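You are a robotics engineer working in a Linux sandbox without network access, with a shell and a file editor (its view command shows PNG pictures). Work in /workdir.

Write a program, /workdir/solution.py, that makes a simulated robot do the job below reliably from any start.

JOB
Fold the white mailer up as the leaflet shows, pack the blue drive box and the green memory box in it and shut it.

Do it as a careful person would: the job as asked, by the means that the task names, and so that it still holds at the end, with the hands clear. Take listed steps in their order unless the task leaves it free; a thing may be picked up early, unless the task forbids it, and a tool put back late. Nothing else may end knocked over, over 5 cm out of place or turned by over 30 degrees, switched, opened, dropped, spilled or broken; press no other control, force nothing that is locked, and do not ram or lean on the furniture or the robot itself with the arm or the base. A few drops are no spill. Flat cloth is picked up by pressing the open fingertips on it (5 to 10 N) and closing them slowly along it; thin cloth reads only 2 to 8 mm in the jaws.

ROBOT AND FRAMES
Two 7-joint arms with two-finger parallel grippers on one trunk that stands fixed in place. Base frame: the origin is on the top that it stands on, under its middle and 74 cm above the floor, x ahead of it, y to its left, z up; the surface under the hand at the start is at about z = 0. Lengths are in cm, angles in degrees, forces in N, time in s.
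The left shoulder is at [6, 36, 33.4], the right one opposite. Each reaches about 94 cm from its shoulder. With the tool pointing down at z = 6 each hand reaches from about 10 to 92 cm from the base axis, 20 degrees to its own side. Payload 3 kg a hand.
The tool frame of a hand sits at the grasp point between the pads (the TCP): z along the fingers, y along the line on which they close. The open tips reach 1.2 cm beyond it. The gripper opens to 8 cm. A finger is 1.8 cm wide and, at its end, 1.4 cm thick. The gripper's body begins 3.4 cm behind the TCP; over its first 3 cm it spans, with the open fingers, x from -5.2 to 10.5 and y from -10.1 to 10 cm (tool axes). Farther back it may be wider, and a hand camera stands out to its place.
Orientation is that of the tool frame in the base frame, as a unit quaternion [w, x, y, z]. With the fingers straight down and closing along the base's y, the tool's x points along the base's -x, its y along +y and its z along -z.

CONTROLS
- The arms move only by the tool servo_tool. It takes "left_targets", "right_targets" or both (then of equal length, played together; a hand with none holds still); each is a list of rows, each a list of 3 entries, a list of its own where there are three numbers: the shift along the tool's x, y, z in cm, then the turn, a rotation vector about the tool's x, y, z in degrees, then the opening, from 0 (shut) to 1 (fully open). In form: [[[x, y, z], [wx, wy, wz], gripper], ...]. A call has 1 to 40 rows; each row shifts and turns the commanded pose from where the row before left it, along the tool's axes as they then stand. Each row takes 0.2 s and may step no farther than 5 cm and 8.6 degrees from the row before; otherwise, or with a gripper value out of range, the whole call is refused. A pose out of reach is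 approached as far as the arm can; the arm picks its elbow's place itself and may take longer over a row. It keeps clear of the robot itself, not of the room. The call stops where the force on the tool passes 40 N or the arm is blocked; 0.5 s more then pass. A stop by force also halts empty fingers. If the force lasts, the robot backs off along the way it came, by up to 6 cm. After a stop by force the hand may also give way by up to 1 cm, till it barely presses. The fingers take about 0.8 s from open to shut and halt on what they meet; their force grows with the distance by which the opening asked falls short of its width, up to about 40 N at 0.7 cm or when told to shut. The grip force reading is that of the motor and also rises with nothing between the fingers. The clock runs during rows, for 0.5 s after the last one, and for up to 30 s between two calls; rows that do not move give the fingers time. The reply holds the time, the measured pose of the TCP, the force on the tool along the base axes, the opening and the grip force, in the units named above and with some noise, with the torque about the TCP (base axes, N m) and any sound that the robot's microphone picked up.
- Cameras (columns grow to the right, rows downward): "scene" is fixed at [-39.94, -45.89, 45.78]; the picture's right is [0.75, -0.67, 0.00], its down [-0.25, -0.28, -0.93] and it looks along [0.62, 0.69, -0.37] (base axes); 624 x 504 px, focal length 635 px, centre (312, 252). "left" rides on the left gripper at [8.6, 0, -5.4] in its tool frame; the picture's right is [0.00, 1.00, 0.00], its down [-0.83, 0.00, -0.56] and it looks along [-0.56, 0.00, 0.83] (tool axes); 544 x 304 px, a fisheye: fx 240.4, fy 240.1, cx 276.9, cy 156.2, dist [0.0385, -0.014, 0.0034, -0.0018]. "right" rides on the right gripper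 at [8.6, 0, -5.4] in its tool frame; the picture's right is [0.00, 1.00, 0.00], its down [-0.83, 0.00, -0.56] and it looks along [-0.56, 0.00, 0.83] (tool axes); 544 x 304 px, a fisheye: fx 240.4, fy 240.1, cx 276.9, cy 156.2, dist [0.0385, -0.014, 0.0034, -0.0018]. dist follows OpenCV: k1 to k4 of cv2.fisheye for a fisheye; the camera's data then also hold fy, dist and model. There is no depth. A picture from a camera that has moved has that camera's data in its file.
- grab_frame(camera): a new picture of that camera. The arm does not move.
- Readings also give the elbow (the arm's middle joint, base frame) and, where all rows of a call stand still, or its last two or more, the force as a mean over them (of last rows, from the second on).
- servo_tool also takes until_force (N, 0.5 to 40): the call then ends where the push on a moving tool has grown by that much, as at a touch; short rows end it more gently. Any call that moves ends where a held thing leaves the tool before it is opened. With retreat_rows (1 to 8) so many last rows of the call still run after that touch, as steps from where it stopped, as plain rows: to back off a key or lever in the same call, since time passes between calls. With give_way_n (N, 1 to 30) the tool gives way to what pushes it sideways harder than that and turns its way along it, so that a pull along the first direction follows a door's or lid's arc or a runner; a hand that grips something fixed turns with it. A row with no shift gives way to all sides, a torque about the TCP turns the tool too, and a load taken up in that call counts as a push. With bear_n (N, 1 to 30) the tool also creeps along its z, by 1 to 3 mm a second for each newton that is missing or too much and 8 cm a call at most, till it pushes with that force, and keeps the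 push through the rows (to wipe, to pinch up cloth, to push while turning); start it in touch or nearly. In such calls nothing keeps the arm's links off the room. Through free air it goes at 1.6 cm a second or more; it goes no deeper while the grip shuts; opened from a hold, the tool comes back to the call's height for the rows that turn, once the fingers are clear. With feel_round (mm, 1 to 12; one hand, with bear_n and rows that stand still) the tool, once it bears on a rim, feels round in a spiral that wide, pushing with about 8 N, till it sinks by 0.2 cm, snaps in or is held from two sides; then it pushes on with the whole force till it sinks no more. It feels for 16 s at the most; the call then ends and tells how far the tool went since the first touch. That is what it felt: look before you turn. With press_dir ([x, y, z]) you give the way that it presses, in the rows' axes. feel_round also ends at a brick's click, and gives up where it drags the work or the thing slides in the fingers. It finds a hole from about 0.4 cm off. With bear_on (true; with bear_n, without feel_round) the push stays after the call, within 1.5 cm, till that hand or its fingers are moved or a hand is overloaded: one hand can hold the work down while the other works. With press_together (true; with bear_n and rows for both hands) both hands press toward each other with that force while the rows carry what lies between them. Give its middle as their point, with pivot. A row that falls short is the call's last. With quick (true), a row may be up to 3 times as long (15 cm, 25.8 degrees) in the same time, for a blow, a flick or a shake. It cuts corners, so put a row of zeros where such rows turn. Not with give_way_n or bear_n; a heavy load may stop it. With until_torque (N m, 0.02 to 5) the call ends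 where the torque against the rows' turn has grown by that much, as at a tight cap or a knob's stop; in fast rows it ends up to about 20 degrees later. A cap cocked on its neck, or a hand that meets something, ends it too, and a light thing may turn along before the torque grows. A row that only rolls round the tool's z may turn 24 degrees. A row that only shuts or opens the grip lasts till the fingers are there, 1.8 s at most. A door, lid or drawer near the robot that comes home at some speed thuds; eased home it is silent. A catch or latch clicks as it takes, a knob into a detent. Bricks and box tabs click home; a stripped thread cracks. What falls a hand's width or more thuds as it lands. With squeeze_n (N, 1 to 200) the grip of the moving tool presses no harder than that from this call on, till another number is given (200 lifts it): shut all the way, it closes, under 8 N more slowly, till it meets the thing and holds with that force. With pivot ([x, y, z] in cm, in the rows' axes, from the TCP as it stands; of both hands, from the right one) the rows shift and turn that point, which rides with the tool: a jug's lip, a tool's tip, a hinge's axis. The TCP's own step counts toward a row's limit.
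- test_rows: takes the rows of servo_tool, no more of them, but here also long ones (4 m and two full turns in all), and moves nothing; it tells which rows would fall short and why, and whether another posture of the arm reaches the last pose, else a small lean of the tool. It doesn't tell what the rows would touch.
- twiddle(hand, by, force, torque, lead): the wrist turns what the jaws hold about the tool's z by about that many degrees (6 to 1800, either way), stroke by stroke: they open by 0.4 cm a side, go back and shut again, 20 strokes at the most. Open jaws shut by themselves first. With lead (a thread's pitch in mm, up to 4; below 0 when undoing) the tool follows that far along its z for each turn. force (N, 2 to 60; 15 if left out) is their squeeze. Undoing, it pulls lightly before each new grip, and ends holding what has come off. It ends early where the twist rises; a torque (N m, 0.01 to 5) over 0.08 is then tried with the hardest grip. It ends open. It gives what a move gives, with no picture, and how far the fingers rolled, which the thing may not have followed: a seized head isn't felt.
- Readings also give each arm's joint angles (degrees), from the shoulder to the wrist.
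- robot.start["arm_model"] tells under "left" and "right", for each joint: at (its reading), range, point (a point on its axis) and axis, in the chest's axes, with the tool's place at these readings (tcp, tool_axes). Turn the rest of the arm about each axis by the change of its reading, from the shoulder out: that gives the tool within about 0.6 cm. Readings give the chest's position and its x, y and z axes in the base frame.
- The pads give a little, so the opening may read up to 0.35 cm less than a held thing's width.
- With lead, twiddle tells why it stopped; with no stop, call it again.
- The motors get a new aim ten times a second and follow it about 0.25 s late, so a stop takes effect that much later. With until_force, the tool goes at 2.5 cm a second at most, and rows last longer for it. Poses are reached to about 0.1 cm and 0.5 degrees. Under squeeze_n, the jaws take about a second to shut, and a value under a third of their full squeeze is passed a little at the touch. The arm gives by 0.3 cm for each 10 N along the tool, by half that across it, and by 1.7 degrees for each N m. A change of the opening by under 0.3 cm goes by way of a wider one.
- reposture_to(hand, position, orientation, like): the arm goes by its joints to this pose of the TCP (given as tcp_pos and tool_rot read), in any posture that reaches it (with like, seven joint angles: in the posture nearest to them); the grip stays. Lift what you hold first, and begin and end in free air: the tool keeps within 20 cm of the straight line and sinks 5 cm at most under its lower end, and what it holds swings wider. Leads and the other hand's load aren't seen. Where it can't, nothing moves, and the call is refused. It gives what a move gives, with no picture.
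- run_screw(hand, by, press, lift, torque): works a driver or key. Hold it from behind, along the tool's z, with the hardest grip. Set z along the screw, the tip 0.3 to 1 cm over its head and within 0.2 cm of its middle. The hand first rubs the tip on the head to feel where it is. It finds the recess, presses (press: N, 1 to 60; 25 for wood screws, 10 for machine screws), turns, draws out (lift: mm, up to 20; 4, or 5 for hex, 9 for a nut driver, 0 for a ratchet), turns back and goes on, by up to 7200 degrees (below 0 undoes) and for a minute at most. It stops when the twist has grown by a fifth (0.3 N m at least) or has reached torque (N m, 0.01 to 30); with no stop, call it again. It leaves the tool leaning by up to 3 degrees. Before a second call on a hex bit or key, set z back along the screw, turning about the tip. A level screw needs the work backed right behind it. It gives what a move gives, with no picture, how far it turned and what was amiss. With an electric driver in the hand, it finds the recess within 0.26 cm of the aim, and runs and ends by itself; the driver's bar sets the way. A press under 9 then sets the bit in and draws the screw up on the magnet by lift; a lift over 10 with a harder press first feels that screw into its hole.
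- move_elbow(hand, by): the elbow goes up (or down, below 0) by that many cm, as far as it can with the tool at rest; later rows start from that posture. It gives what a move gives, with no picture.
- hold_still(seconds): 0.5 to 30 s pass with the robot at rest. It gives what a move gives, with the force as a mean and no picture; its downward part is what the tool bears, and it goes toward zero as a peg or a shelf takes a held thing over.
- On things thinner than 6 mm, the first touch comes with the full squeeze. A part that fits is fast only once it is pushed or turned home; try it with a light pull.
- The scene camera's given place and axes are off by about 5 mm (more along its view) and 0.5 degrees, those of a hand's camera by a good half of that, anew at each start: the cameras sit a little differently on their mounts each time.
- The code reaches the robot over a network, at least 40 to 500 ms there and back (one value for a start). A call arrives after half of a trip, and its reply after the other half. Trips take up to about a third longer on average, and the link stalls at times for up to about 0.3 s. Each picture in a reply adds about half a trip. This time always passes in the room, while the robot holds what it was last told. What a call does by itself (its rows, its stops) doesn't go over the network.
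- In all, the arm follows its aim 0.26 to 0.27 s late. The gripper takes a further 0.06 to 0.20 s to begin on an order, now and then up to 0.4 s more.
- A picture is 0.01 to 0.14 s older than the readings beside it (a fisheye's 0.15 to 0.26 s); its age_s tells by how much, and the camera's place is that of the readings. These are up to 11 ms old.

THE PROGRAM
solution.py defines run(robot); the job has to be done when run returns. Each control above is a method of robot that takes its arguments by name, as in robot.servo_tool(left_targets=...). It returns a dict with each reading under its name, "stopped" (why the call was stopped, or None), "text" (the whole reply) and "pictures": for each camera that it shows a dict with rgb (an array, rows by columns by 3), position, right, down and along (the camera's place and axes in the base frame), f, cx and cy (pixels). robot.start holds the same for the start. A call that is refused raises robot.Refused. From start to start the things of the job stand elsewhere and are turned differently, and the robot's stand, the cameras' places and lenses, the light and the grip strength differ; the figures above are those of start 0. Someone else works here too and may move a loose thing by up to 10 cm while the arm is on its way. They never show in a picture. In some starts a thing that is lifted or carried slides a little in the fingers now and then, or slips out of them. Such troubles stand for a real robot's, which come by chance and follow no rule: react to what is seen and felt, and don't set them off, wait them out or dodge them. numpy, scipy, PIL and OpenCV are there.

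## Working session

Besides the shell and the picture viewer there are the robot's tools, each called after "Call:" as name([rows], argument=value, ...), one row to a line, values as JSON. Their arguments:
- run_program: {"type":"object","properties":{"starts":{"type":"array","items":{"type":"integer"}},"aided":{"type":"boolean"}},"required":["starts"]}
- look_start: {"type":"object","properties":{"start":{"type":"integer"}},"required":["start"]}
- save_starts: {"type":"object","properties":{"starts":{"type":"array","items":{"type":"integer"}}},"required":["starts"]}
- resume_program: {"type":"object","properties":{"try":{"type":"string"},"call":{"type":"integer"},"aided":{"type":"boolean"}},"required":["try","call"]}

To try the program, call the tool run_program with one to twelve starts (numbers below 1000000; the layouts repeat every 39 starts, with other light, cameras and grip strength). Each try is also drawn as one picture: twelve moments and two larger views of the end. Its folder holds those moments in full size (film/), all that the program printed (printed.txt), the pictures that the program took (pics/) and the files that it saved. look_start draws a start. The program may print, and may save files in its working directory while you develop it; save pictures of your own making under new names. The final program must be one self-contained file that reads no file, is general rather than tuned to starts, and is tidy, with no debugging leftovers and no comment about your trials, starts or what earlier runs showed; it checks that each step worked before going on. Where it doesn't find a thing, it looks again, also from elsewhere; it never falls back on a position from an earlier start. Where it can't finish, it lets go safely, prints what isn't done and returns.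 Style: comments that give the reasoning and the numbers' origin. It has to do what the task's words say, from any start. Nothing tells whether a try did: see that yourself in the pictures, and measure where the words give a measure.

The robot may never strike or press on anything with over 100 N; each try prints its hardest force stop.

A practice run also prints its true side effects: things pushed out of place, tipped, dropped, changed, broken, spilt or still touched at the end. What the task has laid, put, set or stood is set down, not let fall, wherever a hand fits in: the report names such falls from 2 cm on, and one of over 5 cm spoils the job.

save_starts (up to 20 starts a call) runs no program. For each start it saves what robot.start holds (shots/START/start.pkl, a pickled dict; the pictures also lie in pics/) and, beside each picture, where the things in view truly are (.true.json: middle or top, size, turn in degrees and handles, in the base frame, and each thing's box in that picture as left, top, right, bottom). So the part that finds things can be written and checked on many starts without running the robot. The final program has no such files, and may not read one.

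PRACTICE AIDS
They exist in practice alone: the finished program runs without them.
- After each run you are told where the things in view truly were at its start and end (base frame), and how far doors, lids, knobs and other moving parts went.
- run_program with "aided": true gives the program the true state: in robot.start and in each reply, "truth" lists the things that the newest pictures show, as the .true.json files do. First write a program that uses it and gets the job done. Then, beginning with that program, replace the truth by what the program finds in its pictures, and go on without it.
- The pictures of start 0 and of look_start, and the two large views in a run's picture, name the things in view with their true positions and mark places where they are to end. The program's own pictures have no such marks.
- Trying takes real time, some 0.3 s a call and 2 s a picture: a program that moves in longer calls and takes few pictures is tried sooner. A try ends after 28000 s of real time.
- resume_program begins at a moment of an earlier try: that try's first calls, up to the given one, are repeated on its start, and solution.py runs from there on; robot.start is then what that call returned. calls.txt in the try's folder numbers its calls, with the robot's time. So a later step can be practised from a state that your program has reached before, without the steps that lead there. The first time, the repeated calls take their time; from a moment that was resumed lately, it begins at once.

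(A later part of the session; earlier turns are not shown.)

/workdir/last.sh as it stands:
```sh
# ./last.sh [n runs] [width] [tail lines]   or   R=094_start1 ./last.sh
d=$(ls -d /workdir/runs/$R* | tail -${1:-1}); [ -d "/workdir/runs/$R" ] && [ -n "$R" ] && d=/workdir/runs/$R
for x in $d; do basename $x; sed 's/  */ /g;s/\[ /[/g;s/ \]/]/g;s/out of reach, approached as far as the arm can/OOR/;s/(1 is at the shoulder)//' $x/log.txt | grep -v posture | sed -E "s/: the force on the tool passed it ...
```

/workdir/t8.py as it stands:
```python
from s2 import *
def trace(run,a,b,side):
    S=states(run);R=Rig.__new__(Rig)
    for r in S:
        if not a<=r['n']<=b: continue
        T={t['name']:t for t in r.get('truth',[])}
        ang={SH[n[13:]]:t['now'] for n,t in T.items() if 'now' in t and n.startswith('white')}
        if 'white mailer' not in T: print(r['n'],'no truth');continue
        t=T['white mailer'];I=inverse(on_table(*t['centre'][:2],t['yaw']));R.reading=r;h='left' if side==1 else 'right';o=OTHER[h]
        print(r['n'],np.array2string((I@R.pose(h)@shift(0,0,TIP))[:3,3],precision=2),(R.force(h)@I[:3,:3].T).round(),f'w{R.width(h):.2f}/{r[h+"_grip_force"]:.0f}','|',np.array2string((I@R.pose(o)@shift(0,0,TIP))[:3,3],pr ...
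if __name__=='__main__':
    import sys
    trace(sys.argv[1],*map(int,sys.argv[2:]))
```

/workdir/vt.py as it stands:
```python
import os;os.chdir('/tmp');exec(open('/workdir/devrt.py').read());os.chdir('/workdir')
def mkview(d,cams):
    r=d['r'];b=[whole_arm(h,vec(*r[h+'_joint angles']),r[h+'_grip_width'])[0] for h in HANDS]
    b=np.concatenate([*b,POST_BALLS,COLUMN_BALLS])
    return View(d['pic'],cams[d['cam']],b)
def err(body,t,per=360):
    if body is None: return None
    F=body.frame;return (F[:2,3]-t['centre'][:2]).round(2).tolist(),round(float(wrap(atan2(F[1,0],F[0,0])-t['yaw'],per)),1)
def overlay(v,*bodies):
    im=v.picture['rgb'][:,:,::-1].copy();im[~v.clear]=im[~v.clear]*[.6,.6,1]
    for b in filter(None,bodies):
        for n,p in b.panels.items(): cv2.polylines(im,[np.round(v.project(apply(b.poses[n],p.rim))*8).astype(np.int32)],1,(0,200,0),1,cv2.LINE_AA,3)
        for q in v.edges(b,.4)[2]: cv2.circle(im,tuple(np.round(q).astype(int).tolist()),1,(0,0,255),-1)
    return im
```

```bash
cd /workdir && R=139_start1107 ./last.sh 1 170 | sed -n '1,200p' | tail -90
```

```text
139_start1107
17 found [21. -6. 71.] [27. -28. -154.] [20. 22. 5.]
17 <transfer green L2.1 tilt30 [20. 22. 5.] [32. 27. -90.]
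27 <transfer blue R2.6 tilt30 [27. -28. -154.] [29. -58. 0.]
53 t134 L2.0 R2.9 L2.6 see [21.3 -5.6 71.2] rbe83 | 
58 t150 L2.9 see [29.8 -2.8 99.3] | 
73 t193 R2.2 see [29.7 -2.8 99.5] lbe81 | 
81 t211 L2.8 see [25.7 -3.6 91.2] | true [-0.3 -0.1 0.8] 
95 t253 R2.3 l21:0.34 see [25.7 -3.6 91.5] lfe82 | 
102 t271 L2.9 see [31.8 -2.9 110.] | 
108 t293 L2.4 see [31.6 -2.5 110.4] B44 | true [-0.3 0.1 -0.4] 
113 t308 L2.9 see [22. -7.9 120.3] B41 | true [-0.3 0.2 -0.3] 
129 t350 L2.1 see [22. -8. 120.4] rfe84 | 
138 t378 L1.8 see [21.9 -7.9 120.8] F51 | 
145 t394 L2.8 see [27.1 -9.6 111.3] | 
 151>> stopped in row 10 (left hand) at 40 N
164 t439 L1.9 l15:0.79 see [27. -9.7 111.4] ro25 | ri14 ro21
 207>> stopped (left hand): the held thing left the tool; the commanded pose is now the measured one
! 207 rolling a side over: stopped (left hand): the held thing left the tool; the commanded pose is now the measured
216 t546 L1.7 see [29.6 -8. 112.3] B45 ro51 rt48 ri52 | rfe78 ri67 rbe74 rt34 lbe76 lw6
! again 216 rolling a side over
225 t565 L2.9 see [30.3 -9.7 99.9] | rfe78 ri67 rbe74 rt34 lbe76 lw6
 274>> heard: thud
281 t678 L2.5 l24:0.38 l24:0.33 l22:0.34 l24:0.32 see [30.3 -9.7 99.9] F84 B84 ro90 rt90 ri90 | true [3. -30.8 -92.9] lfe78 ri81 rt40 ro85 B58 F60 lbe74 lw25
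! 281 rolling a side over: the mailer does not look as it should
287 t689 see [30.3 -9.7 99.9] | true [3. -30.8 -92.9] lfe78 ri81 rt40 ro85 B58 F60 lbe74 lw25
! 287 rolling a side over: the mailer does not look as it should
293 t698 see [30.3 -9.7 99.9] | true [3. -30.8 -92.9] lfe78 ri81 rt40 ro85 B58 F60 lbe74 lw25
! 293 rolling a side over: the mailer does not look as it should
299 t708 see [30.3 -9.7 99.9] | true [3. -30.8 -92.9] lfe78 ri81 rt40 ro85 B58 F60 lbe74 lw25
! 299 rolling a side over: the mailer does not look as it should
305 t718 see [30.3 -9.7 99.9] | true [3. -30.8 -92.9] lfe78 ri81 rt40 ro85 B58 F60 lbe74 lw25
! 305 rolling a side over: the mailer does not look as it should
CRASH Unfinished('rolling a side over') [('fold_up', 184), ('side', 162), ('fold', 123), ('attempt', 72), ('attempt', 52)]
```

```bash
cd /workdir && python3 t8.py 139_start1107 145 235 1
```

```text
146 [23.26 -0.35  4.31] [ 1.  0. -0.] w4.84/0 | [-33.2   9.1  35.7] [-0.  0.  0.] B40 F48 rbe80 rfe82 ro0 rt0 ri0 z0.2 yaw111.0 0 
147 [23.24 -0.32  4.31] [-0.  0. -0.] w4.84/0 | [-16.3  -0.2   4.6] [-0.  1. -1.] B0 F48 rbe80 rfe82 ro0 rt0 ri0 z0.2 yaw111.0 0 
148 [23.24 -0.32  4.31] [-0. -1. -0.] w4.84/0 | [-16.4  -0.3   0.5] [ 2.  3. 13.] B0 F48 rbe80 rfe82 ro0 rt0 ri0 z0.2 yaw111.0 0 
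149 [23.24 -0.32  4.31] [-1. -0.  1.] w4.84/0 | [-16.4  -0.4   0.4] [ 1.  4. 20.] B0 F48 rbe80 rfe82 ro0 rt0 ri0 z0.2 yaw111.0 0 
150 [22.98 -0.28  0.26] [0. 2. 7.] w0.00/22 | [-16.4  -0.4   0.4] [ 2.  5. 20.] B0 F48 rbe80 rfe82 ro0 rt0 ri0 z0.2 yaw111.0 0 
151 [22.56 -0.35  0.3 ] [1. 1. 1.] w0.00/0 | [-16.4  -0.4   0.5] [0. 1. 4.] B0 F48 rbe80 rfe82 ro0 rt0 ri0 z0.2 yaw111.0 0 stopped in
152 [22.56 -0.35  0.3 ] [0. 0. 1.] w0.00/0 | [-16.4  -0.4   0.4] [-3.  0. 26.] B0 F48 rbe80 rfe82 ro0 rt0 ri0 z0.2 yaw111.0 0 
153 [22.35 -0.33  0.3 ] [8. 0. 3.] w0.00/0 | [-16.4  -0.4   0.4] [-3.  0. 25.] B0 F48 rbe80 rfe82 ro0 rt0 ri0 z0.2 yaw111.0 0 
154 [22.27 -0.35  0.29] [ 9. -0.  3.] w0.00/0 | [-16.4  -0.4   0.4] [-3.  1. 26.] B0 F48 rbe80 rfe82 ro0 rt0 ri0 z0.2 yaw111.0 0 
155 [22.23 -0.34  0.29] [14.  0.  5.] w0.00/0 | [-16.4  -0.4   0.4] [-3.  1. 25.] B0 F48 rbe80 rfe82 ro0 rt0 ri0 z0.2 yaw111.0 0 
156 [14.9  -0.33 10.93] [ 1. -0.  1.] w0.00/0 | [-16.4  -0.4   0.4] [-6.  0. 25.] B0 F0 rbe80 rfe82 ro47 rt11 ri30 z0.2 yaw111.0 0 
157 [22.92 -0.26 10.98] [ 1. -0. -0.] w0.00/0 | [-16.4  -0.4   0.4] [-6.  0. 24.] B0 F48 rbe80 rfe82 ro21 rt0 ri14 z0.2 yaw111.0 0 
158 [22.65 -0.38 10.96] [-0.  0. -1.] w0.00/0 | [-16.4  -0.4   0.5] [-0. -0.  5.] B0 F48 rbe80 rfe82 ro21 rt0 ri14 z0.2 yaw111.0 0 
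159 [22.65 -0.38 10.96] [ 0. -1. -0.] w0.00/0 | [-16.3  -0.2   4.5] [-0. -0. -0.] B0 F48 rbe80 rfe82 ro21 rt0 ri14 z0.2 yaw111.0 0 
160 [22.65 -0.38 10.96] [ 0. -1.  1.] w0.00/0 | [-33.3   9.   35.7] [ 0.  1. -1.] B40 F48 rbe80 rfe82 ro21 rt0 ri14 z0.2 yaw111.0 0 
161 [14.17 -8.94 15.78] [-0. -0.  0.] w0.00/0 | [-33.3   8.9  35.7] [-1.  0. -0.] B40 F48 rbe80 rfe82 ro21 rt0 ri14 z0.2 yaw111.0 0 
163 [-3.07  2.02 26.67] [ 0.  0. -0.] w0.00/0 | [-33.3   8.9  35.7] [-1.  1.  0.] B40 F48 rbe80 rfe82 ro0 rt0 ri0 z0.2 yaw111.0 0 
165 [23.89 -0.29  8.24] [-1.  0. -1.] w0.00/0 | [-33.2   8.9  35.7] [-1.  0.  0.] B40 F48 rbe80 rfe82 ro21 rt0 ri14 z0.2 yaw111.0 0 
166 [23.85 -0.25  8.25] [-0.  0. -0.] w0.00/0 | [-15.    4.1   7.5] [-1. -1.  0.] B40 F0 rbe80 rfe82 ro21 rt0 ri14 z0.2 yaw111.0 0 
167 [23.85 -0.24  8.26] [ 0.  0. -0.] w0.00/0 | [-11.6   1.1  11.2] [0. 0. 0.] B40 F0 rbe80 rfe82 ro21 rt0 ri14 z0.2 yaw111.0 0 
168 [23.87 -0.25  8.26] [ 1.  1. -1.] w0.00/0 | [-7.6  0.9 10.3] [ 1. -0.  0.] B40 F48 rbe0 rfe0 ro21 rt0 ri14 z0.2 yaw111.0 0 
169 [23.86 -0.25  8.26] [ 0.  0. -0.] w0.00/0 | [-7.7  1.1  7.6] [-1.  0. 11.] B41 F48 rbe0 rfe0 ro21 rt0 ri14 z0.2 yaw111.0 0 
170 [23.86 -0.26  8.26] [-1.  0.  0.] w0.00/0 | [-7.7 -0.1  7. ] [-3.  0. 17.] B50 F48 rbe0 rfe0 ro21 rt0 ri14 z0.2 yaw111.0 0 
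171 [23.86 -0.26  8.26] [ 0. -1.  0.] w0.00/0 | [-7.7 -0.   5.3] [-4.  4. 18.] B88 F88 rbe0 rfe0 ro21 rt0 ri14 z0.2 yaw111.0 0 
172 [ 7.85 -0.38  6.33] [-1.  0.  3.] w4.96/0 | [-7.7 -0.   5.3] [-0.  1. 17.] B0 F88 rbe89 rfe89 ro89 rt34 ri64 z0.2 yaw111.0 0 
173 [ 7.13 -0.42  2.33] [-2.  0.  0.] w4.18/0 | [-7.7 -0.   5.3] [-0.  2. 16.] B88 F88 rbe89 rfe89 ro87 rt30 ri112 z0.2 yaw111.0 0 
174 [ 8.41 -0.6   2.4 ] [ 0. -0. -1.] w0.90/21 | [-7.8  0.   5.3] [-1.  1. 14.] B0 F89 rbe90 rfe90 ro90 rt56 ri123 z0.3 yaw112.0 0 
175 [ 8.33 -0.55  2.32] [-3. -1. -1.] w1.32/3 | [-7.8  0.1  5.3] [-2.  0. 15.] B0 F88 rbe90 rfe90 ro90 rt48 ri124 z0.2 yaw112.0 0 
176 [ 8.5  -0.6   1.88] [ 7.  2. 15.] w0.94/8 | [-7.8  0.1  5.3] [-2.  0. 13.] B88 F89 rbe90 rfe90 ro90 rt59 ri120 z0.2 yaw112.0 0 
177 [ 8.5  -0.6   1.86] [ 9. -1. 22.] w0.91/9 | [-7.8  0.1  5.3] [-1.  0. 13.] B88 F89 rbe90 rfe90 ro90 rt61 ri119 z0.2 yaw112.0 0 
178 [ 8.31 -0.59  1.76] [ 5.  1. 23.] w1.35/4 | [-7.8  0.1  5.3] [-1.  0. 15.] B88 F89 rbe90 rfe90 ro90 rt71 ri104 z0.2 yaw112.0 0 
179 [ 8.47 -0.48  2.33] [-2.  0. -3.] w0.88/27 | [-7.7 -0.   5.3] [-1.  1. 15.] B0 F88 rbe90 rfe90 ro90 rt58 ri121 z0.3 yaw111.0 0 
180 [ 8.49 -0.38  2.34] [-1. -1. -1.] w1.21/1 | [-7.7 -0.   5.3] [-1.  0. 14.] B0 F88 rbe90 rfe90 ro90 rt56 ri121 z0.3 yaw111.0 0 
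181 [ 8.52 -0.43  1.92] [ 7.  0. 18.] w0.89/15 | [-7.7 -0.   5.3] [-1.  0. 16.] B87 F88 rbe90 rfe90 ro90 rt61 ri119 z0.2 yaw111.0 0 
182 [ 8.52 -0.42  1.87] [ 3.  0. 19.] w0.88/15 | [-7.7 -0.   5.3] [-1.  0. 15.] B87 F88 rbe90 rfe90 ro90 rt61 ri118 z0.2 yaw111.0 0 
183 [ 8.45 -0.43  1.78] [ 0.  1. 15.] w1.21/0 | [-7.7 -0.   5.3] [-1.  0. 14.] B88 F88 rbe90 rfe90 ro90 rt69 ri108 z0.2 yaw111.0 0 
184 [ 8.43 -0.42  1.77] [ 2.  2. 21.] w1.21/0 | [-7.7 -0.   5.3] [-1.  0. 14.] B88 F88 rbe90 rfe90 ro90 rt69 ri108 z0.2 yaw111.0 0 
185 [ 8.54 -0.43  2.25] [-1.  1.  0.] w1.24/0 | [-7.7 -0.   5.3] [-1.  1. 15.] B0 F89 rbe90 rfe90 ro90 rt64 ri114 z0.2 yaw111.0 0 
186 [ 8.34 -0.35  2.26] [ 0. -0.  1.] w1.27/1 | [-7.9  0.   5.7] [1. 0. 1.] B81 F81 rbe90 rfe90 ro90 rt61 ri114 z0.2 yaw111.0 0 
187 [ 8.55 -0.5   2.26] [ 0. -1.  0.] w1.27/2 | [-7.7  0.7 10.2] [-1. -0.  1.] B81 F81 rbe90 rfe90 ro90 rt60 ri116 z0.7 yaw110.0 0 
188 [ 8.58 -0.39  2.43] [4. 1. 1.] w0.91/28 | [-7.9  0.8 10.2] [-3.  0. -1.] B80 F79 rbe90 rfe90 ro90 rt56 ri122 z0.7 yaw110.0 0 
189 [ 8.27 -0.37  2.35] [ 4. -1.  2.] w1.44/7 | [-8.2  0.6 10.2] [-3.  1.  1.] B80 F79 rbe90 rfe90 ro90 rt50 ri121 z0.2 yaw109.0 0 
190 [ 8.33 -0.3   1.9 ] [ 4.  0. 17.] w1.19/10 | [-8.1  0.3 10.2] [-4. -0.  1.] B80 F80 rbe90 rfe90 ro90 rt54 ri121 z0.2 yaw108.0 0 
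191 [ 8.35 -0.3   1.89] [ 6.  1. 19.] w1.18/9 | [-8.1  0.3 10.2] [-4.  0.  1.] B80 F80 rbe90 rfe90 ro90 rt55 ri121 z0.2 yaw108.0 0 
192 [ 8.38 -0.32  1.87] [ 5.  1. 16.] w1.32/3 | [-8.   0.3 10.2] [-4. -1. -0.] B80 F80 rbe90 rfe90 ro90 rt56 ri119 z0.2 yaw108.0 0 
193 [ 8.32 -0.32  1.88] [ 8.  1. 27.] w1.33/5 | [-8.   0.3 10.2] [-2.  0.  1.] B81 F81 rbe90 rfe90 ro90 rt58 ri116 z0.2 yaw108.0 0 
194 [ 8.5  -0.11  2.38] [ 4. -0. -2.] w0.91/28 | [-8.1  0.8 10.2] [-6.  1.  2.] B80 F80 rbe90 rfe90 ro90 rt57 ri122 z0.6 yaw109.0 0 
195 [ 8.2 -0.2  2.3] [ 3. -2. -0.] w1.51/8 | [-8.2  0.7 10.2] [-2. -1.  1.] B79 F79 rbe90 rfe90 ro90 rt49 ri122 z0.2 yaw109.0 0 
196 [ 8.29 -0.28  1.94] [ 8. -0. 17.] w1.34/9 | [-8.2  0.6 10.3] [-4. -0.  1.] B80 F80 rbe90 rfe90 ro90 rt52 ri122 z0.2 yaw109.0 0 
197 [ 8.3  -0.28  1.92] [ 8.  0. 21.] w1.34/10 | [-8.2  0.6 10.3] [-4.  0.  1.] B80 F80 rbe90 rfe90 ro90 rt53 ri121 z0.2 yaw109.0 0 
198 [ 8.27 -0.29  1.91] [ 9. -1. 22.] w1.38/7 | [-8.2  0.6 10.3] [-4.  0.  1.] B80 F80 rbe90 rfe90 ro90 rt54 ri120 z0.2 yaw109.0 0 
199 [8.5  0.01 2.24] [ 5. -1. -1.] w0.99/24 | [-8.1  0.9 10.2] [-4.  0.  1.] B79 F79 rbe90 rfe90 ro90 rt55 ri123 z0.5 yaw109.0 0 
200 [ 8.17 -0.13  2.21] [ 4. -1. -0.] w1.52/12 | [-8.3  1.1 10.2] [-3.  1.  1.] B79 F79 rbe90 rfe90 ro90 rt48 ri122 z0.2 yaw110.0 0 
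201 [ 8.2  -0.14  1.96] [ 8. -1. 18.] w1.46/9 | [-8.3  1.1 10.3] [-5.  1.  1.] B80 F80 rbe90 rfe90 ro90 rt51 ri121 z0.2 yaw110.0 0 
202 [ 8.3  -0.16  1.94] [ 9. -3. 24.] w1.45/9 | [-8.2  1.1 10.3] [-4.  1.  1.] B80 F80 rbe90 rfe90 ro90 rt52 ri120 z0.2 yaw110.0 0 
203 [ 8.31 -0.17  1.93] [ 6. -3. 22.] w1.42/8 | [-8.2  1.1 10.3] [-4.  1.  2.] B80 F80 rbe90 rfe90 ro90 rt53 ri120 z0.2 yaw110.0 0 
204 [6.77 0.46 8.54] [ 3. -1. -1.] w3.13/2 | [-9.9  1.6 10.2] [-4.  1.  2.] B77 F77 rbe89 rfe90 ro89 rt48 ri102 z4.7 yaw110.0 0 
205 [6.91 0.36 8.54] [ 3. -1. -1.] w3.12/3 | [-9.7  1.6 11.1] [-4.  1.  1.] B77 F76 rbe90 rfe90 ro89 rt48 ri103 z4.9 yaw110.0 0 
206 [6.84 0.39 8.53] [ 5. -1. -1.] w3.12/3 | [-9.8  1.6 10.3] [-3.  2.  1.] B77 F76 rbe90 rfe90 ro89 rt48 ri102 z4.6 yaw110.0 0 
207 [7.21 1.71 8.56] [-0. -1. -0.] w2.99/0 | [-14.    1.    9.9] [-1. -0. -1.] B76 F76 rbe89 rfe89 ro89 rt45 ri102 z4.7 yaw112.0 0 stopped (l
208 [7.81 1.84 8.57] [0. 0. 1.] w4.46/0 | [-13.4   1.5   9.9] [ 0. -0.  0.] B57 F57 rbe83 rfe83 ro79 rt35 ri75 z2.5 yaw113.0 0 
209 [ 7.94  2.6  10.65] [-1. -0. -0.] w4.46/0 | [-13.3   1.9   9.9] [ 1. -0. -0.] B0 F0 rbe74 rfe78 ro52 rt34 ri67 z0.2 yaw112.0 0 
210 [ 7.76  2.65 15.69] [-0. -0.  0.] w4.46/0 | [-13.3   1.9   9.9] [-1. -1.  0.] B0 F0 rbe74 rfe78 ro52 rt34 ri67 z0.2 yaw112.0 0 
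211 [ 7.75  2.65 15.68] [-1.  0.  1.] w4.46/0 | [-13.3   1.9   9.9] [-1.  1. -0.] B0 F0 rbe74 rfe78 ro52 rt34 ri67 z0.2 yaw112.0 0 
212 [ 7.75  2.65 15.68] [-0.  0.  0.] w4.46/0 | [-13.3   1.9  11.9] [-1.  0. -0.] B0 F0 rbe74 rfe78 ro52 rt34 ri67 z0.2 yaw112.0 0 
213 [ 7.75  2.65 15.68] [0. 1. 1.] w4.46/0 | [-17.4   0.1  14.2] [ 0. -0. -0.] B0 F0 rbe74 rfe78 ro52 rt34 ri67 z0.2 yaw112.0 0 
214 [ 47.92 -20.24  35.7 ] [ 0.  0. -1.] w4.46/0 | [-17.4   0.1  14.2] [-0. -0.  0.] B44 F51 rbe0 rfe78 ro0 rt0 ri67 z0.2 yaw112.0 0 
215 [ 47.97 -20.24  35.67] [ 0. -1.  1.] w4.46/0 | [ 0.8  0.9 26.7] [-1.  1.  1.] B44 F51 rbe74 rfe78 ro0 rt34 ri67 z0.2 yaw112.0 0 
217 [ 47.92 -20.25  35.68] [ 1. -0.  0.] w4.46/0 | [-4.3 -0.1 24.3] [ 0.  1. -0.] B44 F51 rbe74 rfe78 ro0 rt34 ri67 z0.2 yaw112.0 0 
218 [ 47.91 -20.25  35.67] [-0. -0.  0.] w4.46/0 | [-33.7  12.7  35.6] [-1.  0. -1.] B0 F0 rbe0 rfe0 ro0 rt0 ri0 z0.2 yaw112.0 0 
219 [-5.95 -6.94  9.57] [-0. -1. -1.] w4.46/0 | [-33.7  12.7  35.6] [-0.  0. -0.] B44 F51 rbe0 rfe78 ro52 rt34 ri67 z0.2 yaw112.0 0 
220 [-8.95 -3.66  7.52] [-0.  0.  0.] w4.46/0 | [-33.7  12.7  35.6] [-1. -0.  0.] B44 F51 rbe0 rfe78 ro52 rt0 ri67 z0.2 yaw112.0 0 
221 [-8.52 -3.36  3.57] [-1. -0. -0.] w0.26/28 | [-33.8  12.8  35.6] [1. 0. 0.] B44 F51 rbe0 rfe78 ro51 rt0 ri67 z0.2 yaw112.0 0 
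222 [-8.94 -3.36  7.61] [1. 1. 0.] w4.84/0 | [-33.7   5.7  35.6] [ 0. -0. -1.] B43 F51 rbe0 rfe78 ro51 rt0 ri67 z0.2 yaw100.0 0 
223 [-8.71  5.3  10.49] [-1. -1. -0.] w4.84/0 | [-33.8   5.7  35.6] [ 0.  0. -0.] B43 F51 rbe74 rfe0 ro0 rt0 ri67 z0.2 yaw100.0 0 
224 [-3.56  1.89 26.71] [-0. -0.  0.] w4.84/0 | [-33.7   5.7  35.6] [-0.  0.  1.] B43 F51 rbe74 rfe78 ro0 rt34 ri67 z0.2 yaw100.0 0 
226 [ 21.84 -14.92  11.61] [-0. -0.  0.] w4.84/0 | [-33.7   5.7  35.6] [-0.  1.  0.] B43 F51 rbe74 rfe78 ro51 rt34 ri67 z0.2 yaw100.0 0 
227 [ 12.48 -12.27  17.01] [-0.  0. -1.] w4.84/0 | [-33.7   5.7  35.6] [-0.  0. -1.] B43 F51 rbe74 rfe78 ro51 rt34 ri67 z0.2 yaw100.0 0 
228 [14.94 -0.39  9.24] [ 0.  0. -0.] w4.84/0 | [-33.7   5.7  35.6] [0. 0. 1.] B43 F51 rbe74 rfe78 ro51 rt34 ri67 z0.2 yaw100.0 0 
229 [14.92 -0.42  9.23] [-0.  0.  0.] w4.84/0 | [-14.6   9.9  10.5] [-1.  1.  0.] B0 F0 rbe74 rfe78 ro51 rt34 ri67 z0.2 yaw100.0 0 
230 [14.93 -0.42  9.23] [-0.  0. -1.] w4.84/0 | [-7.7  0.8 10.3] [ 0. -0.  0.] B43 F0 rbe74 rfe78 ro51 rt34 ri67 z0.2 yaw100.0 0 
231 [14.93 -0.42  9.23] [ 0. -1.  0.] w4.84/0 | [-7.6  0.9  7.5] [-1.  1.  5.] B43 F0 rbe74 rfe78 ro51 rt34 ri67 z0.2 yaw100.0 0 
232 [14.93 -0.42  9.24] [0. 1. 1.] w4.84/0 | [-7.6  0.9  7.4] [-2. -0. 13.] B43 F0 rbe74 rfe78 ro51 rt34 ri67 z0.2 yaw100.0 0 
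233 [14.83 -0.41  9.24] [-0.  0. -1.] w4.84/0 | [-7.6  0.1  6.9] [-2.  2. 26.] B49 F51 rbe74 rfe78 ro51 rt34 ri67 z0.2 yaw100.0 0 
234 [14.83 -0.41  9.24] [ 0. -0. -0.] w4.84/0 | [-7.6  0.1  6.9] [-2.  3. 22.] B49 F51 rbe74 rfe78 ro51 rt34 ri67 z0.2 yaw100.0 0 
235 [14.83 -0.41  9.24] [ 1. -0. -1.] w4.84/0 | [-7.7 -0.   5.3] [-3. -6. 22.] B0 F89 rbe84 rfe85 ro46 rt34 ri67 z0.4 yaw100.0 0 
```

```bash
cd /workdir && python3 t8.py 139_start1107 235 278 1; ls runs/139_start1107 | head -30; cat runs/139_start1107/calls.txt | sed -n '150,158p;172,175p' | cut -c1-250
```

```text
235 [14.83 -0.41  9.24] [ 1. -0. -1.] w4.84/0 | [-7.7 -0.   5.3] [-3. -6. 22.] B0 F89 rbe84 rfe85 ro46 rt34 ri67 z0.4 yaw100.0 0 
236 [ 7.08 -0.47  2.31] [ 2. -0. -0.] w4.23/2 | [-7.7 -0.1  5.3] [-3. -3. 19.] B89 F89 rbe89 rfe89 ro86 rt45 ri98 z0.2 yaw100.0 0 
237 [ 8.44 -0.51  2.35] [-4.  0. -0.] w0.89/28 | [-7.6 -0.   5.3] [-1. -1. 20.] B0 F89 rbe90 rfe90 ro90 rt58 ri121 z0.2 yaw100.0 0 
238 [ 8.51 -0.5   2.35] [-2.  0. -0.] w1.21/1 | [-7.6 -0.   5.3] [-1. -1. 19.] B0 F89 rbe90 rfe90 ro90 rt58 ri120 z0.2 yaw100.0 0 
239 [ 8.5  -0.5   2.11] [ 5. -1. 19.] w0.90/16 | [-7.6  0.   5.3] [-1. -1. 18.] B0 F89 rbe90 rfe90 ro90 rt60 ri119 z0.2 yaw100.0 0 
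240 [ 8.34 -0.53  1.76] [ 1.  0. 11.] w1.25/1 | [-7.7  0.   5.3] [-2. -0. 20.] B89 F89 rbe90 rfe90 ro90 rt69 ri107 z0.2 yaw100.0 0 
241 [ 8.33 -0.53  1.75] [ 4. -1. 22.] w1.26/2 | [-7.7  0.   5.3] [-1. -0. 20.] B90 F89 rbe90 rfe90 ro90 rt69 ri107 z0.2 yaw100.0 0 
242 [ 8.46 -0.49  2.3 ] [-1. -1. -1.] w0.89/28 | [-7.7  0.   5.3] [-2. -1. 18.] B0 F89 rbe90 rfe90 ro90 rt59 ri121 z0.3 yaw100.0 0 
243 [ 8.41 -0.49  2.26] [-0.  0.  1.] w1.21/0 | [-7.7  0.   5.3] [-1.  0. 19.] B0 F89 rbe90 rfe90 ro90 rt58 ri118 z0.2 yaw100.0 0 
244 [ 8.53 -0.51  2.04] [ 6. -0. 18.] w0.91/16 | [-7.7  0.   5.3] [-2.  0. 18.] B0 F89 rbe90 rfe90 ro90 rt61 ri119 z0.2 yaw100.0 0 
245 [ 8.52 -0.5   2.01] [ 5. -0. 19.] w0.91/16 | [-7.7  0.   5.3] [-1.  0. 18.] B0 F89 rbe90 rfe90 ro90 rt61 ri119 z0.2 yaw100.0 0 
246 [ 8.35 -0.52  1.77] [ 0. -0. 13.] w1.24/2 | [-7.7  0.   5.3] [-2. -1. 19.] B90 F89 rbe90 rfe90 ro90 rt69 ri107 z0.2 yaw100.0 0 
247 [ 8.34 -0.51  1.76] [ 4. -1. 22.] w1.24/1 | [-7.7  0.   5.3] [-2. -0. 19.] B90 F89 rbe90 rfe90 ro90 rt69 ri107 z0.2 yaw100.0 0 
248 [ 8.49 -0.51  2.34] [-2. -0. -0.] w1.23/1 | [-7.8  0.   5.3] [-3.  0. 18.] B0 F89 rbe90 rfe90 ro90 rt64 ri113 z0.3 yaw100.0 0 
249 [ 8.35 -0.49  2.36] [-1. -0. -0.] w1.21/0 | [-7.8 -0.1  5.6] [-0.  1.  2.] B81 F86 rbe90 rfe90 ro90 rt61 ri114 z0.3 yaw100.0 0 
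250 [ 8.54 -0.58  2.36] [ 0.  1. -0.] w1.25/2 | [-7.7  0.4 10.4] [-1.  0.  0.] B81 F81 rbe90 rfe90 ro90 rt61 ri116 z0.8 yaw99.0 0 
251 [ 8.54 -0.4   2.41] [4. 1. 0.] w0.96/26 | [-7.9  0.3 10.5] [-4. -0.  0.] B79 F79 rbe90 rfe90 ro90 rt56 ri123 z0.4 yaw98.0 0 
252 [ 8.22 -0.45  2.4 ] [ 2. -1.  1.] w1.50/10 | [-8.2  0.3 10.5] [-2.  1.  1.] B79 F79 rbe90 rfe90 ro90 rt48 ri122 z0.2 yaw98.0 0 
253 [ 8.27 -0.48  1.93] [ 6. -0. 14.] w1.35/9 | [-8.1  0.2 10.5] [-2.  0.  1.] B80 F80 rbe90 rfe90 ro90 rt52 ri122 z0.2 yaw98.0 0 
254 [ 8.28 -0.48  1.91] [ 8.  2. 19.] w1.34/9 | [-8.1  0.2 10.5] [-3.  0.  1.] B80 F80 rbe90 rfe90 ro90 rt53 ri121 z0.2 yaw98.0 0 
255 [ 8.25 -0.33  1.9 ] [ 9.  1. 17.] w1.36/6 | [-8.1  0.1 10.5] [-3.  0.  1.] B80 F80 rbe90 rfe90 ro90 rt54 ri120 z0.2 yaw97.0 0 
256 [ 8.24 -0.43  1.88] [ 8. -1. 22.] w1.36/6 | [-8.1  0.  10.5] [-4. -0.  1.] B80 F80 rbe90 rfe90 ro90 rt55 ri119 z0.2 yaw97.0 0 
257 [ 8.52 -0.26  2.38] [ 5. -0. -0.] w0.93/25 | [-7.9  0.4 10.5] [-5. -1.  2.] B79 F79 rbe90 rfe90 ro90 rt56 ri123 z0.6 yaw98.0 0 
258 [ 8.28 -0.26  2.34] [ 3. -1. -1.] w1.40/5 | [-8.   0.5 10.5] [-3. -0.  2.] B80 F80 rbe90 rfe90 ro90 rt52 ri121 z0.4 yaw98.0 0 
259 [ 8.41 -0.28  1.9 ] [ 4. -3. 11.] w1.12/10 | [-7.9 -0.1 10.5] [-2. -0.  1.] B80 F80 rbe90 rfe90 ro90 rt56 ri121 z0.2 yaw96.0 0 
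260 [ 8.41 -0.27  1.88] [ 5. -3. 24.] w1.10/9 | [-7.9 -0.1 10.5] [-3. -1.  2.] B80 F80 rbe90 rfe90 ro90 rt57 ri121 z0.2 yaw96.0 0 
261 [ 8.46 -0.38  1.87] [ 2. -1. 14.] w1.46/1 | [-7.8 -0.2 10.5] [-3.  0.  1.] B81 F81 rbe90 rfe90 ro90 rt58 ri117 z0.2 yaw96.0 0 
262 [ 8.4  -0.38  1.85] [ 5. -3. 24.] w1.30/2 | [-7.8 -0.2 10.5] [-3. -1.  1.] B81 F81 rbe91 rfe91 ro90 rt62 ri114 z0.2 yaw96.0 0 
263 [ 8.5  -0.06  2.38] [ 4.  1. -1.] w0.89/28 | [-8.   0.6 10.5] [-4.  0.  0.] B80 F80 rbe90 rfe90 ro90 rt55 ri123 z0.6 yaw98.0 0 
264 [ 8.2  -0.14  2.34] [2. 0. 0.] w1.53/12 | [-8.2  0.7 10.5] [-2. -1.  1.] B79 F79 rbe90 rfe90 ro90 rt48 ri121 z0.2 yaw98.0 0 
265 [ 8.22 -0.23  1.94] [ 8. -1. 15.] w1.44/10 | [-8.1  0.6 10.5] [-3. -0.  1.] B80 F80 rbe90 rfe90 ro90 rt51 ri121 z0.2 yaw98.0 0 
266 [ 8.22 -0.22  1.92] [11. -2. 21.] w1.44/9 | [-8.1  0.6 10.5] [-4.  0.  2.] B80 F80 rbe90 rfe90 ro90 rt52 ri121 z0.2 yaw98.0 0 
267 [ 8.31 -0.23  1.91] [10. -2. 20.] w1.43/8 | [-8.   0.5 10.5] [-4.  1.  2.] B80 F80 rbe90 rfe90 ro90 rt53 ri120 z0.2 yaw98.0 0 
268 [6.83 0.44 8.5 ] [ 3. -1. -1.] w3.07/3 | [-9.8  1.6 10.5] [-5.  1.  1.] B77 F77 rbe89 rfe89 ro89 rt48 ri103 z4.6 yaw99.0 0 
269 [6.99 0.33 8.5 ] [ 2. -1. -1.] w3.03/2 | [-9.5  1.5 11.2] [-4.  1. -0.] B77 F77 rbe89 rfe89 ro89 rt48 ri103 z4.7 yaw99.0 0 
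270 [6.82 0.46 8.49] [ 4. -2. -2.] w3.04/3 | [-9.7  1.6 10.3] [-4.  1.  1.] B77 F76 rbe89 rfe89 ro89 rt48 ri102 z4.5 yaw99.0 0 
271 [7.11 1.55 8.52] [-0.  0. -0.] w2.98/1 | [-25.3  -3.4   4.8] [ 1. -1. -0.] B76 F76 rbe89 rfe89 ro89 rt47 ri101 z4.6 yaw100.0 0 
272 [7.12 1.67 8.52] [ 0. -0. -1.] w2.98/1 | [-35.3   7.8  35.7] [0. 0. 0.] B76 F76 rbe89 rfe89 ro89 rt47 ri100 z4.6 yaw100.0 0 
273 [ 6.85  4.06 12.5 ] [0. 0. 0.] w2.97/0 | [-31.5  23.2  35.7] [ 1. -1. -1.] B58 F60 rbe86 rfe87 ro85 rt40 ri81 z6.5 yaw113.0 0 
274 [-23.87   2.55  16.72] [-0. -0. -1.] w2.96/0 | [-34.7 -38.7  35.7] [ 0. -1.  2.] B0 F0 rbe0 rfe0 ro0 rt0 ri0 z-65.5 yaw7.0 0 
275 [-29.51  -7.39  26.75] [-1.  0. -0.] w2.96/0 | [-34.6 -38.6  35.7] [ 1. -0.  0.] B0 F0 rbe0 rfe0 ro0 rt0 ri0 z-65.5 yaw7.0 0 
277 [-22.38   1.89  26.67] [ 0. -1. -0.] w2.96/0 | [-34.6 -38.6  35.7] [ 1.  0. -0.] B0 F0 rbe0 rfe0 ro0 rt0 ri0 z-65.5 yaw7.0 0 
calls.txt
film
film.png
job102.pkl
job108.pkl
job113.pkl
job129.pkl
job138.pkl
job145.pkl
job164.pkl
job17.pkl
job216.pkl
job225.pkl
job53.pkl
job58.pkl
job73.pkl
job81.pkl
job95.pkl
log.txt
pic005.pkl
pic007.pkl
pic010.pkl
pic012.pkl
pic014.pkl
pic017.pkl
pic021.pkl
pic027.pkl
pic031.pkl
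pic037.pkl
pic053.pkl
150 409.3 s servo_tool
151 411.7 s servo_tool
152 413.1 s servo_tool
153 414.4 s servo_tool
154 415.6 s servo_tool
155 416.6 s servo_tool
156 425.2 s servo_tool
157 428.4 s servo_tool
158 429.6 s servo_tool
172 470.1 s servo_tool
173 472.6 s servo_tool
174 475.7 s servo_tool
175 477.2 s servo_tool
```

```bash
cd /workdir && cat devrt.py full_dev.py s2.py
```

```text
"""development runtime: loads src/*.py into one namespace and adds logging"""
import glob,time,pickle,os
for _f in sorted(glob.glob(os.environ.get('SRC','/workdir/src')+'/*.py')): exec(compile(open(_f).read(),_f,'exec'))
np.set_printoptions(precision=1,suppress=True,linewidth=200)
LOG=open('log.txt','w');ST=open('states.pkl','wb')
def log(*a): print(*a,file=LOG,flush=True)
SH={'back wall':'back','front wall':'front','lid':'lid','tuck flap':'tuck'}
for _s,_n in((1,'right'),(-1,'left')):
    for _a,_b in(('back ear',)*2,('front ear',)*2,('inner wall','inner'),('outer wall','outer'),('wall top','top'),('lid wing','wing')): SH[f'{_n} {_a}']=(_b,_s)
def short(k): return k[:1].upper() if isinstance(k,str) else 'lr'[k[1]>0]+''.join(w[0] for w in k[0].split())
class Spy:
    N=0
    def __init__(s,robot,n=0):
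        s.r=robot;s.start=robot.start;s.Refused=robot.Refused;s.n=n;s.T={};s.ang={};s.last=s.start
        if 'left_tcp_pos' not in s.start: s.start=s.hold_still(seconds=.5)
        s.note(s.start)
    def note(s,r):
        for t in r.get('truth',[]):
            s.T[t['name']]=t
            if 'now' in t: s.ang[SH[t['name'][13:]]]=t['now']
    def M(s): t=s.T['white mailer'];return on_table(*t['centre'][:2],t['yaw'])
    def __getattr__(s,name):
        def f(**kw):
            try: r=getattr(s.r,name)(**kw)
            except s.Refused as e: log('  REFUSED',str(e)[:60],*([kw['hand'],s.last[kw['hand']+'_joint angles'],np.round(kw['like']).tolist(),s.last[OTHER[kw['hand']]+'_joint angles']] if 'like' in kw else []));raise
            s.n+=1;Spy.N=s.n;s.note(r)
            if name=='grab_frame':
                pickle.dump(dict(pic=r['pictures'][kw['camera']],cam=kw['camera'],r={k:v for k,v in s.last.items() if k!='pictures'},T=dict(s.T),ang=dict(s.ang)),open(f'pic{s.n:03d}.pkl','wb'))
            elif 'left_tcp_pos' in r:
                s.last=r;pickle.dump({'n':s.n,**{k:v for k,v in r.items() if k!='pictures'}},ST);ST.flush()
                if name=='reposture_to' and np.abs(vec(*kw['like'])-r[kw['hand']+'_joint angles']).max()>8: log('  posture',vec(*kw['like']),r[kw['hand']+'_joint angles'])
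                for l in r['text'].split('\n'):
                    if not l.startswith(('time','left_','right_','chest','left joints allow','right joints allow','stops so far','hardest press')): log(f'  {s.n}>>',l[:130])
            return r
        return f
def A(d): return ' '.join(f'{short(k)}{v:.0f}' for k,v in d.items() if abs(v)>2.5)
class Dev(Job):
    def __init__(s,robot,n=0):
        s.spy=Spy(robot,n);Job.__init__(s,Rig(s.spy));s.verbose=False
        rig=s.rig;feel=rig.feel
        def f(h,d,F):
            o=feel(h,d,F);s.felt.append(f'{h[0]}{F:.0f}:{o@d:.2f}');return o
        rig.feel=f;s.felt=[]
    def show(s,tag='',hs=HANDS):
        M=s.mailer.frame;I=inverse(M);r=s.rig;t=s.spy.T.get('white mailer')
        log(s.spy.n,tag,*[f'{h[0]}:{(I@r.pose(h)@shift(0,0,TIP))[:3,3]} F{(r.force(h)@M[:3,:3]).round()} w{r.width(h):.1f}' for h in hs if r.pose(h)[2,3]<26],*([spot_of(I@s.spy.M()) if norm(spot_of(I@s.spy.M())/(1,1,4))>.4 else '',f"tilt{t['tilt']}" if t['tilt'] else '',s.delta()] if t else []))
    def once(s): s.attempt=lambda w,step,done,look,tries=1: Job.attempt(s,w,step,done,look,tries)
    def delta(s):
        o=vars(s).setdefault('shown',dict(s.mailer.angles));d={k:v for k,v in s.spy.ang.items() if abs(v-o[k])>2.5};o.update(d);return ' '.join(f'{short(k)}{v:.0f}' for k,v in d.items())
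    def look(s,*a,**k):
        try: o=Job.look(s,*a,**k)
        finally:
            m=s.mailer;t=s.spy.T.get('white mailer')
            log(s.spy.n,f't{s.rig.reading["time"]:.0f}',*s.felt,'see',spot_of(m.frame),A({k:v for k,v in m.angles.items() if abs(v-getattr(s,'old',{}).get(k,0))>2}),*(['| true',spot_of(inverse(m.frame)@s.spy.M()),' '.join(f'{short(k)}{v:.0f}' for k,v in s.spy.ang.items() if abs(v-m.angles[k])>3.5)] if t else []));s.felt=[];s.old=m.angles
        s.save();return o
    def save(s): pickle.dump(dict(cams={h:vars(c) for h,c in s.cameras.items()},m=(s.mailer.frame,s.mailer.angles),boxes={c:b.frame for c,b in s.boxes.items()},fs=s.rig.full_squeeze,rest={k:v for k,v in vars(s).items() if k in('table','free','fixed','packed','zone')}),open(f'job{s.spy.n}.pkl','wb'))
    def load(s,f):
        d=pickle.load(open(f,'rb'));vars(s).update(d['rest']);s.mailer=Body(BLANK,*d['m']);s.boxes={c:Body(BOXES[c],F) for c,F in d['boxes'].items()};s.old=s.mailer.angles
        if s.rig: s.rig.full_squeeze=d.get("fs",42)
        for h in HANDS: vars(s.cameras[h]).update(d['cams'][h])
    def find_things(s): Job.find_things(s);s.save();log(s.spy.n,'found',*[spot_of(b.frame).round() for b in(s.mailer,*s.boxes.values())])
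    def take_places(s,p): s.felt.append(f'{p.hand} {p.rating:.1f}');Job.take_places(s,p)
    def transfer(s,c,p):
        log(s.spy.n,'<transfer',c,p.taking.hand,f'{p.rating:.1f} tilt{acos(-p.taking.stroke[0].pose[2,2]):.0f}',spot_of(p.taking.frame).round(),spot_of(p.putting.frame).round());Job.transfer(s,c,p)
    def draw_out(s,c): log(s.spy.n,'<drag',c,spot_of(s.boxes[c].frame).round());Job.draw_out(s,c)
    def attempt(s,what,step,*a,**k):
        n=[0]
        def st():
            n[0]+=1
            if n[0]>1 and what[:4] not in('movi','pack','sett'): log('! again',s.spy.n,what)
            step()
        Job.attempt(s,what,st,*a,**k)
    def trace(s,every=3):
        "log after every few waypoints"
        rig=s.rig;play=Rig.play.__get__(rig)
        def f(h,ways):
            if len(ways)==1: return play(h,ways)
            cut=[k for k in range(1,len(ways)) if ways[k].opening!=ways[k-1].opening or not np.allclose(ways[k].pose,ways[k-1].pose)][every-1::every]
            for a,b in zip([0]+cut,cut+[len(ways)]):
                play(h,ways[a:b])
                if ways: s.show(f'w{b-1} o{rig.force(OTHER[h])[2]:.0f}',[h])
        rig.play=f if every else play
def resume(robot,run,n):
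    j=Dev(robot,n);j.load(glob.glob(f'/workdir/runs/{run}/job{n}.pkl')[0]);return j
def guard(f):
    def run(robot):
        global print
        import traceback,builtins
        print=lambda *a,**k: builtins.print(*a,**k) if k else log('!',Spy.N,*[str(x)[:110] for x in a])
        try: f(robot)
        except Exception as e: log('CRASH',repr(e),[(x.name,x.lineno) for x in traceback.extract_tb(e.__traceback__)[-5:]])
    return run
def roll_test(j,side,dx=0,dy=0,every=0):
    a=j.mailer.angles;F=j.mailer.frame
    hold=hold_walls(-1,a['back'],a['front']) if side==1 else hold_front(1,a['front'])
    st=[w._replace(pose=shift(dx*side,dy,0)@w.pose) for w in roll_side(side,a['outer',side],a['top',side])]
    p=j.plan_fold(F,[Task(side,st,hold)],[{'back':84,'front':84}])
    feel=j.rig.feel
    def f(h,d,N):
        o=feel(h,d,N);j.show(f'feel{N} c{j.rig.clicks}',[h]);return o
    j.rig.feel=f
    if every: j.trace(every)
    j.carry_out(p);j.show('end')
def spoil_roll():
    "the first roll is made without its lock"
    real=roll_side;n=[0]
    def f(side,o,t):
        s=real(side,o,t)
        if t<35:
            k=next(i for i,w in enumerate(s) if w.squeeze==200);s=s[:k+3]+s[k+2:k+3]*100+s[-4:]
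        return s
    globals()['roll_side']=f
def cut_once(name,k):
    "the first stroke of this kind is broken off after k waypoints"
    real=globals()[name];perf=Rig.perform;st=[1]
    def f(*a):
        s=real(*a);s[k]=s[k]._replace(stride=s[k].stride+1e-4);return s
    def p(rig,h,F,s,e=None):
        i=[i for i,w in enumerate(s) if abs(w.stride*100%1-.01)<1e-3]
        if i and st: st.pop();perf(rig,h,F,s[:i[0]+1]);raise Mishap('forced')
        perf(rig,h,F,s,e)
    globals()[name]=f;Rig.perform=p
exec(open('/workdir/devrt.py').read())
@guard
def run(robot):
    j=Dev(robot)
    j.find_things();j.fold_up();j.pack_both();j.close_up()
    a=dict(j.spy.ang);j.rig.call('hold_still',seconds=20);j.look();b=j.spy.ang
    if a: log('END',*[f'{short(k)}{a[k]:.0f}>{b[k]:.0f}' for k in('back','lid','tuck')],*[f'{short(k)}{b[k]:.0f}' for k in(('top',1),('top',-1))])
    j.stand_back()
from vt import *
from plan import things
FA=(0,2,3,4,5,8,18,19,20,22,23,26,27,29,35,38)
def leafpts(s):
    t=things(s).get('mailer leaflet')
    if not t: return np.zeros((0,3))
    g=np.array([(x,-9.65+z*.51,z) for x in np.linspace(-21,21,22) for z in np.linspace(0,26.5,15)])
    return apply(on_table(*t['centre'][:2],t['yaw']),g)
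LEAF=np.concatenate([leafpts(s) for s in FA]);BACK=np.array([(-5-z*.51,y,z) for y in range(-38,39,2) for z in range(0,27,2)])
FX=dict(A=cKDTree(LEAF),B=cKDTree(BACK),AB=cKDTree(np.r_[LEAF,BACK]))
b=Bench(None)
def rate(fam,spot,angs,w,stroke,hold=None,full=False):
    b.fixed=FX[fam];S=[Body(BLANK,on_table(*spot),a) for a in angs];b.mailer=S[0]
    pts=np.concatenate([s.points() for s in S]);c=b.fixed.query(pts,distance_upper_bound=5)[0].min();up=pts[pts[:,2]>.6]
    if len(up): c=min(c,gap(np.insert(up,3,0,1),FIXED_BALLS))
    if c<1: return -9
    r=b.plan(S[0].frame,w,stroke,hold,S)[::4]
    return (round(c,1),*r) if full else round(float(max(min(r[0],c+.5),-8)),1)
def search(name,f,*ranges,top=6):
    t=time.time();R=sorted([(f(*p),*p) for p in product(*ranges)],key=lambda r:-r[0]);print(name,f'{time.time()-t:.0f}s',*[str(r).replace(' ','') for r in R[:top]]);return R
EB={('back ear',1):82,('back ear',-1):82};EF={('front ear',1):82,('front ear',-1):82}
def LK(s): return {('outer',s):90,('top',s):90,('inner',s):90}
BOX={**EB,**EF,**LK(1),**LK(-1),'back':84,'front':84};B45={**EB,'back':45};W45={**B45,**EF,'front':44};W90={**W45,'back':89,'front':89}
def ear(fam,spot,s,end,p,hp,hl,hx,st,hy=7.7):
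    w='left' if s*sin(spot[2])>0 else 'right'
    return rate(fam,spot,st,w,fold_ear(s,end,0,p),bear_down(vec(-hx*s,hy*end,.3),attitude(-s,0,hl,hp)))
def wall(fam,spot,w,s,end,p0,p1,st): return rate(fam,spot,[{**st,('back' if end>0 else 'front'):a} for a in(10,45,93)],w,fold_wall(s,end,0,p0,p1))
def parts(h,q,o):
    p,u,l=arm_balls(h,vec(*q));hb=hand_balls(p,8);O=whole_arm(OTHER[h],vec(*o),8)[0];f=lambda a,b:round(float(gap(a,b)[0]),1)
    print(p[0,:3,3],'post u/l/h',f(u,POST_BALLS),f(l,POST_BALLS),f(hb,POST_BALLS),'ped',f(l,FIXED_BALLS[-14:]),f(hb,FIXED_BALLS[-14:]),'self',f(l,u[:,:4]),f(hb,u[:,:4]),'other',f(u,O),f(l,O),f(hb,O),'hand-fore',f(hb[:,:16],l[:,:4]))
def states(run):
    f=open(glob.glob(f'runs/{run}/states.pkl')[0],'rb');o=[]
    try:
        while 1: o.append(pickle.load(f))
    except EOFError: return o
def job(run,n):
    j=Job(None);Dev.load(j,glob.glob(f'/workdir/runs/{run}/job{n}.pkl')[0]);return j
def why(j,h,q,bodies=None):
    p,u,l=arm_balls(h,q);R=j.room(whole_arm(OTHER[h],j.rest[OTHER[h]],8),bodies);W=np.concatenate([u,l,hand_balls(p)],1);f=lambda a:round(float(np.min(a)),1)
    return dict(joint=f(joint_room(q)),self=f(gap(W[:,11:],u[:,:4])),fix=f(gap(W[:,11:],FIXED_BALLS)),other=f(gap(W,R.other_arm)),leaf=f(R.distance(R.fixed,W)),work=f(R.distance(R.work,W[:,:19])))
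def sdbox(p,c,h):
    q=np.abs(p-c)-h;return norm(np.maximum(q,0))+np.minimum(q.max(-1),0)
def hand_sdf(p,w):
    "p in tool frame -> dict part: distances"
    x,y,z=p.T;ay=np.abs(y)-w/2
    o=np.interp(-z,[.5,1,1.5,2.3,3.5],[1.34,1.63,2.03,2.4,2.42]);i=np.interp(-z,[.6,.61,2.1],[0,.4,1.1]);hx=np.interp(-z,[.5,3],[.89,1.07])
    Z=0*z;S=lambda *a:np.stack([Z+v for v in a],1)
    return dict(fin=sdbox(S(x,ay,z),S(0,(o+i)/2,-1.14),S(hx,(o-i)/2,2.36)),
      body=sdbox(p,vec(0,0,-7.2),S(np.interp(-z,[3.4,4.8,10],[1.7,1.95,2.8]),np.interp(-z,[3.4,4.8,10],[9.3,10.1,10.3]),3.75)),
      black=sdbox(p,vec(-3.6,0,-6),vec(1.6,1.6,1.6)),cam=norm(p-(9.1,0,-6.4))-2,wrist=np.maximum(np.hypot(x,y)-4.6,z+10))
def hgap(way,body,skip=(),top=3,only=None):
    I=inverse(way.pose);R=[]
    for n,p in body.panels.items():
        for k,d in hand_sdf(apply(I@body.poses[n],p.points),way.opening).items():
            if (k,short(n)) not in skip and (only is None or k in only): R.append((round(float(d.min()-p.half),2),k,short(n)))
    return sorted(R)[:top]
def MB(**k):
    N={short(n):n for n in BLANK};N['B']='back';return Body(BLANK,np.eye(4),BOX|{N[a]:v for a,v in k.items()})
def tr(run,a,b_,hs=HANDS):
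    "hands in the mailer frame (of the last look) for calls a..b"
    d=glob.glob(f'runs/{run}')[0];jn=max(n for n in (int(os.path.basename(f)[3:-4]) for f in glob.glob(d+'/job*.pkl')) if n<=a)
    j=Job(None);Dev.load(j,f'{d}/job{jn}.pkl');I=inverse(j.mailer.frame);f=open(d+'/states.pkl','rb');R=Rig.__new__(Rig)
    try:
      while 1:
        R.reading=r=pickle.load(f)
        if a<=r['n']<=b_: print(re.sub(r' +',' ',' '.join([str(r['n'])]+[f"{h[0]}{(I@R.pose(h)@shift(0,0,TIP))[:3,3]} F{(R.force(h)@I[:3,:3].T).round().astype(int)} w{R.width(h):.1f}/{r[h+'_grip_force']:.0f}" for h in hs if R.pose(h)[2,3]<28])),(r['stopped'] or '')[:18])
    except EOFError: pass
def mapim(j,extra=()):
    im=np.full(GRID.shape,40,np.uint8);im[j.table]=(60,60,160);im[j.free]=(200,200,200);im[j.zone]=im[j.zone]*(1,.8,.6)
    for c,b_ in j.boxes.items(): im[footprint(b_.points(),0)]=(255,0,0) if c=='blue' else (0,160,0)
    im[footprint(j.mailer.points(),0)]=255;im=cv2.resize(im,None,fx=4,fy=4,interpolation=0);P=lambda x,y:(int((y+75.5)*4),int((x+30.5)*4))
    for y in(36,-36):
        for r in(10,24,30): cv2.circle(im,P(6,y),r*4,(0,0,0))
    cv2.circle(im,P(0,0),20,(0,0,0))
    for x,y,c in extra: cv2.circle(im,P(x,y),2,c,-1)
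    return im[::-1,::-1]
def views(j,run,ns):
    o=[]
    for n in ns:
        v=mkview(pickle.load(open(f'runs/{run}/pic{n:03d}.pkl','rb')),j.cameras);v.unhidden&=sample(np.float32(j.free),(v.ground-GRID[0,0])[...,1::-1])>.9;v.clear&=v.unhidden;o.append(v.classify())
    return o
```

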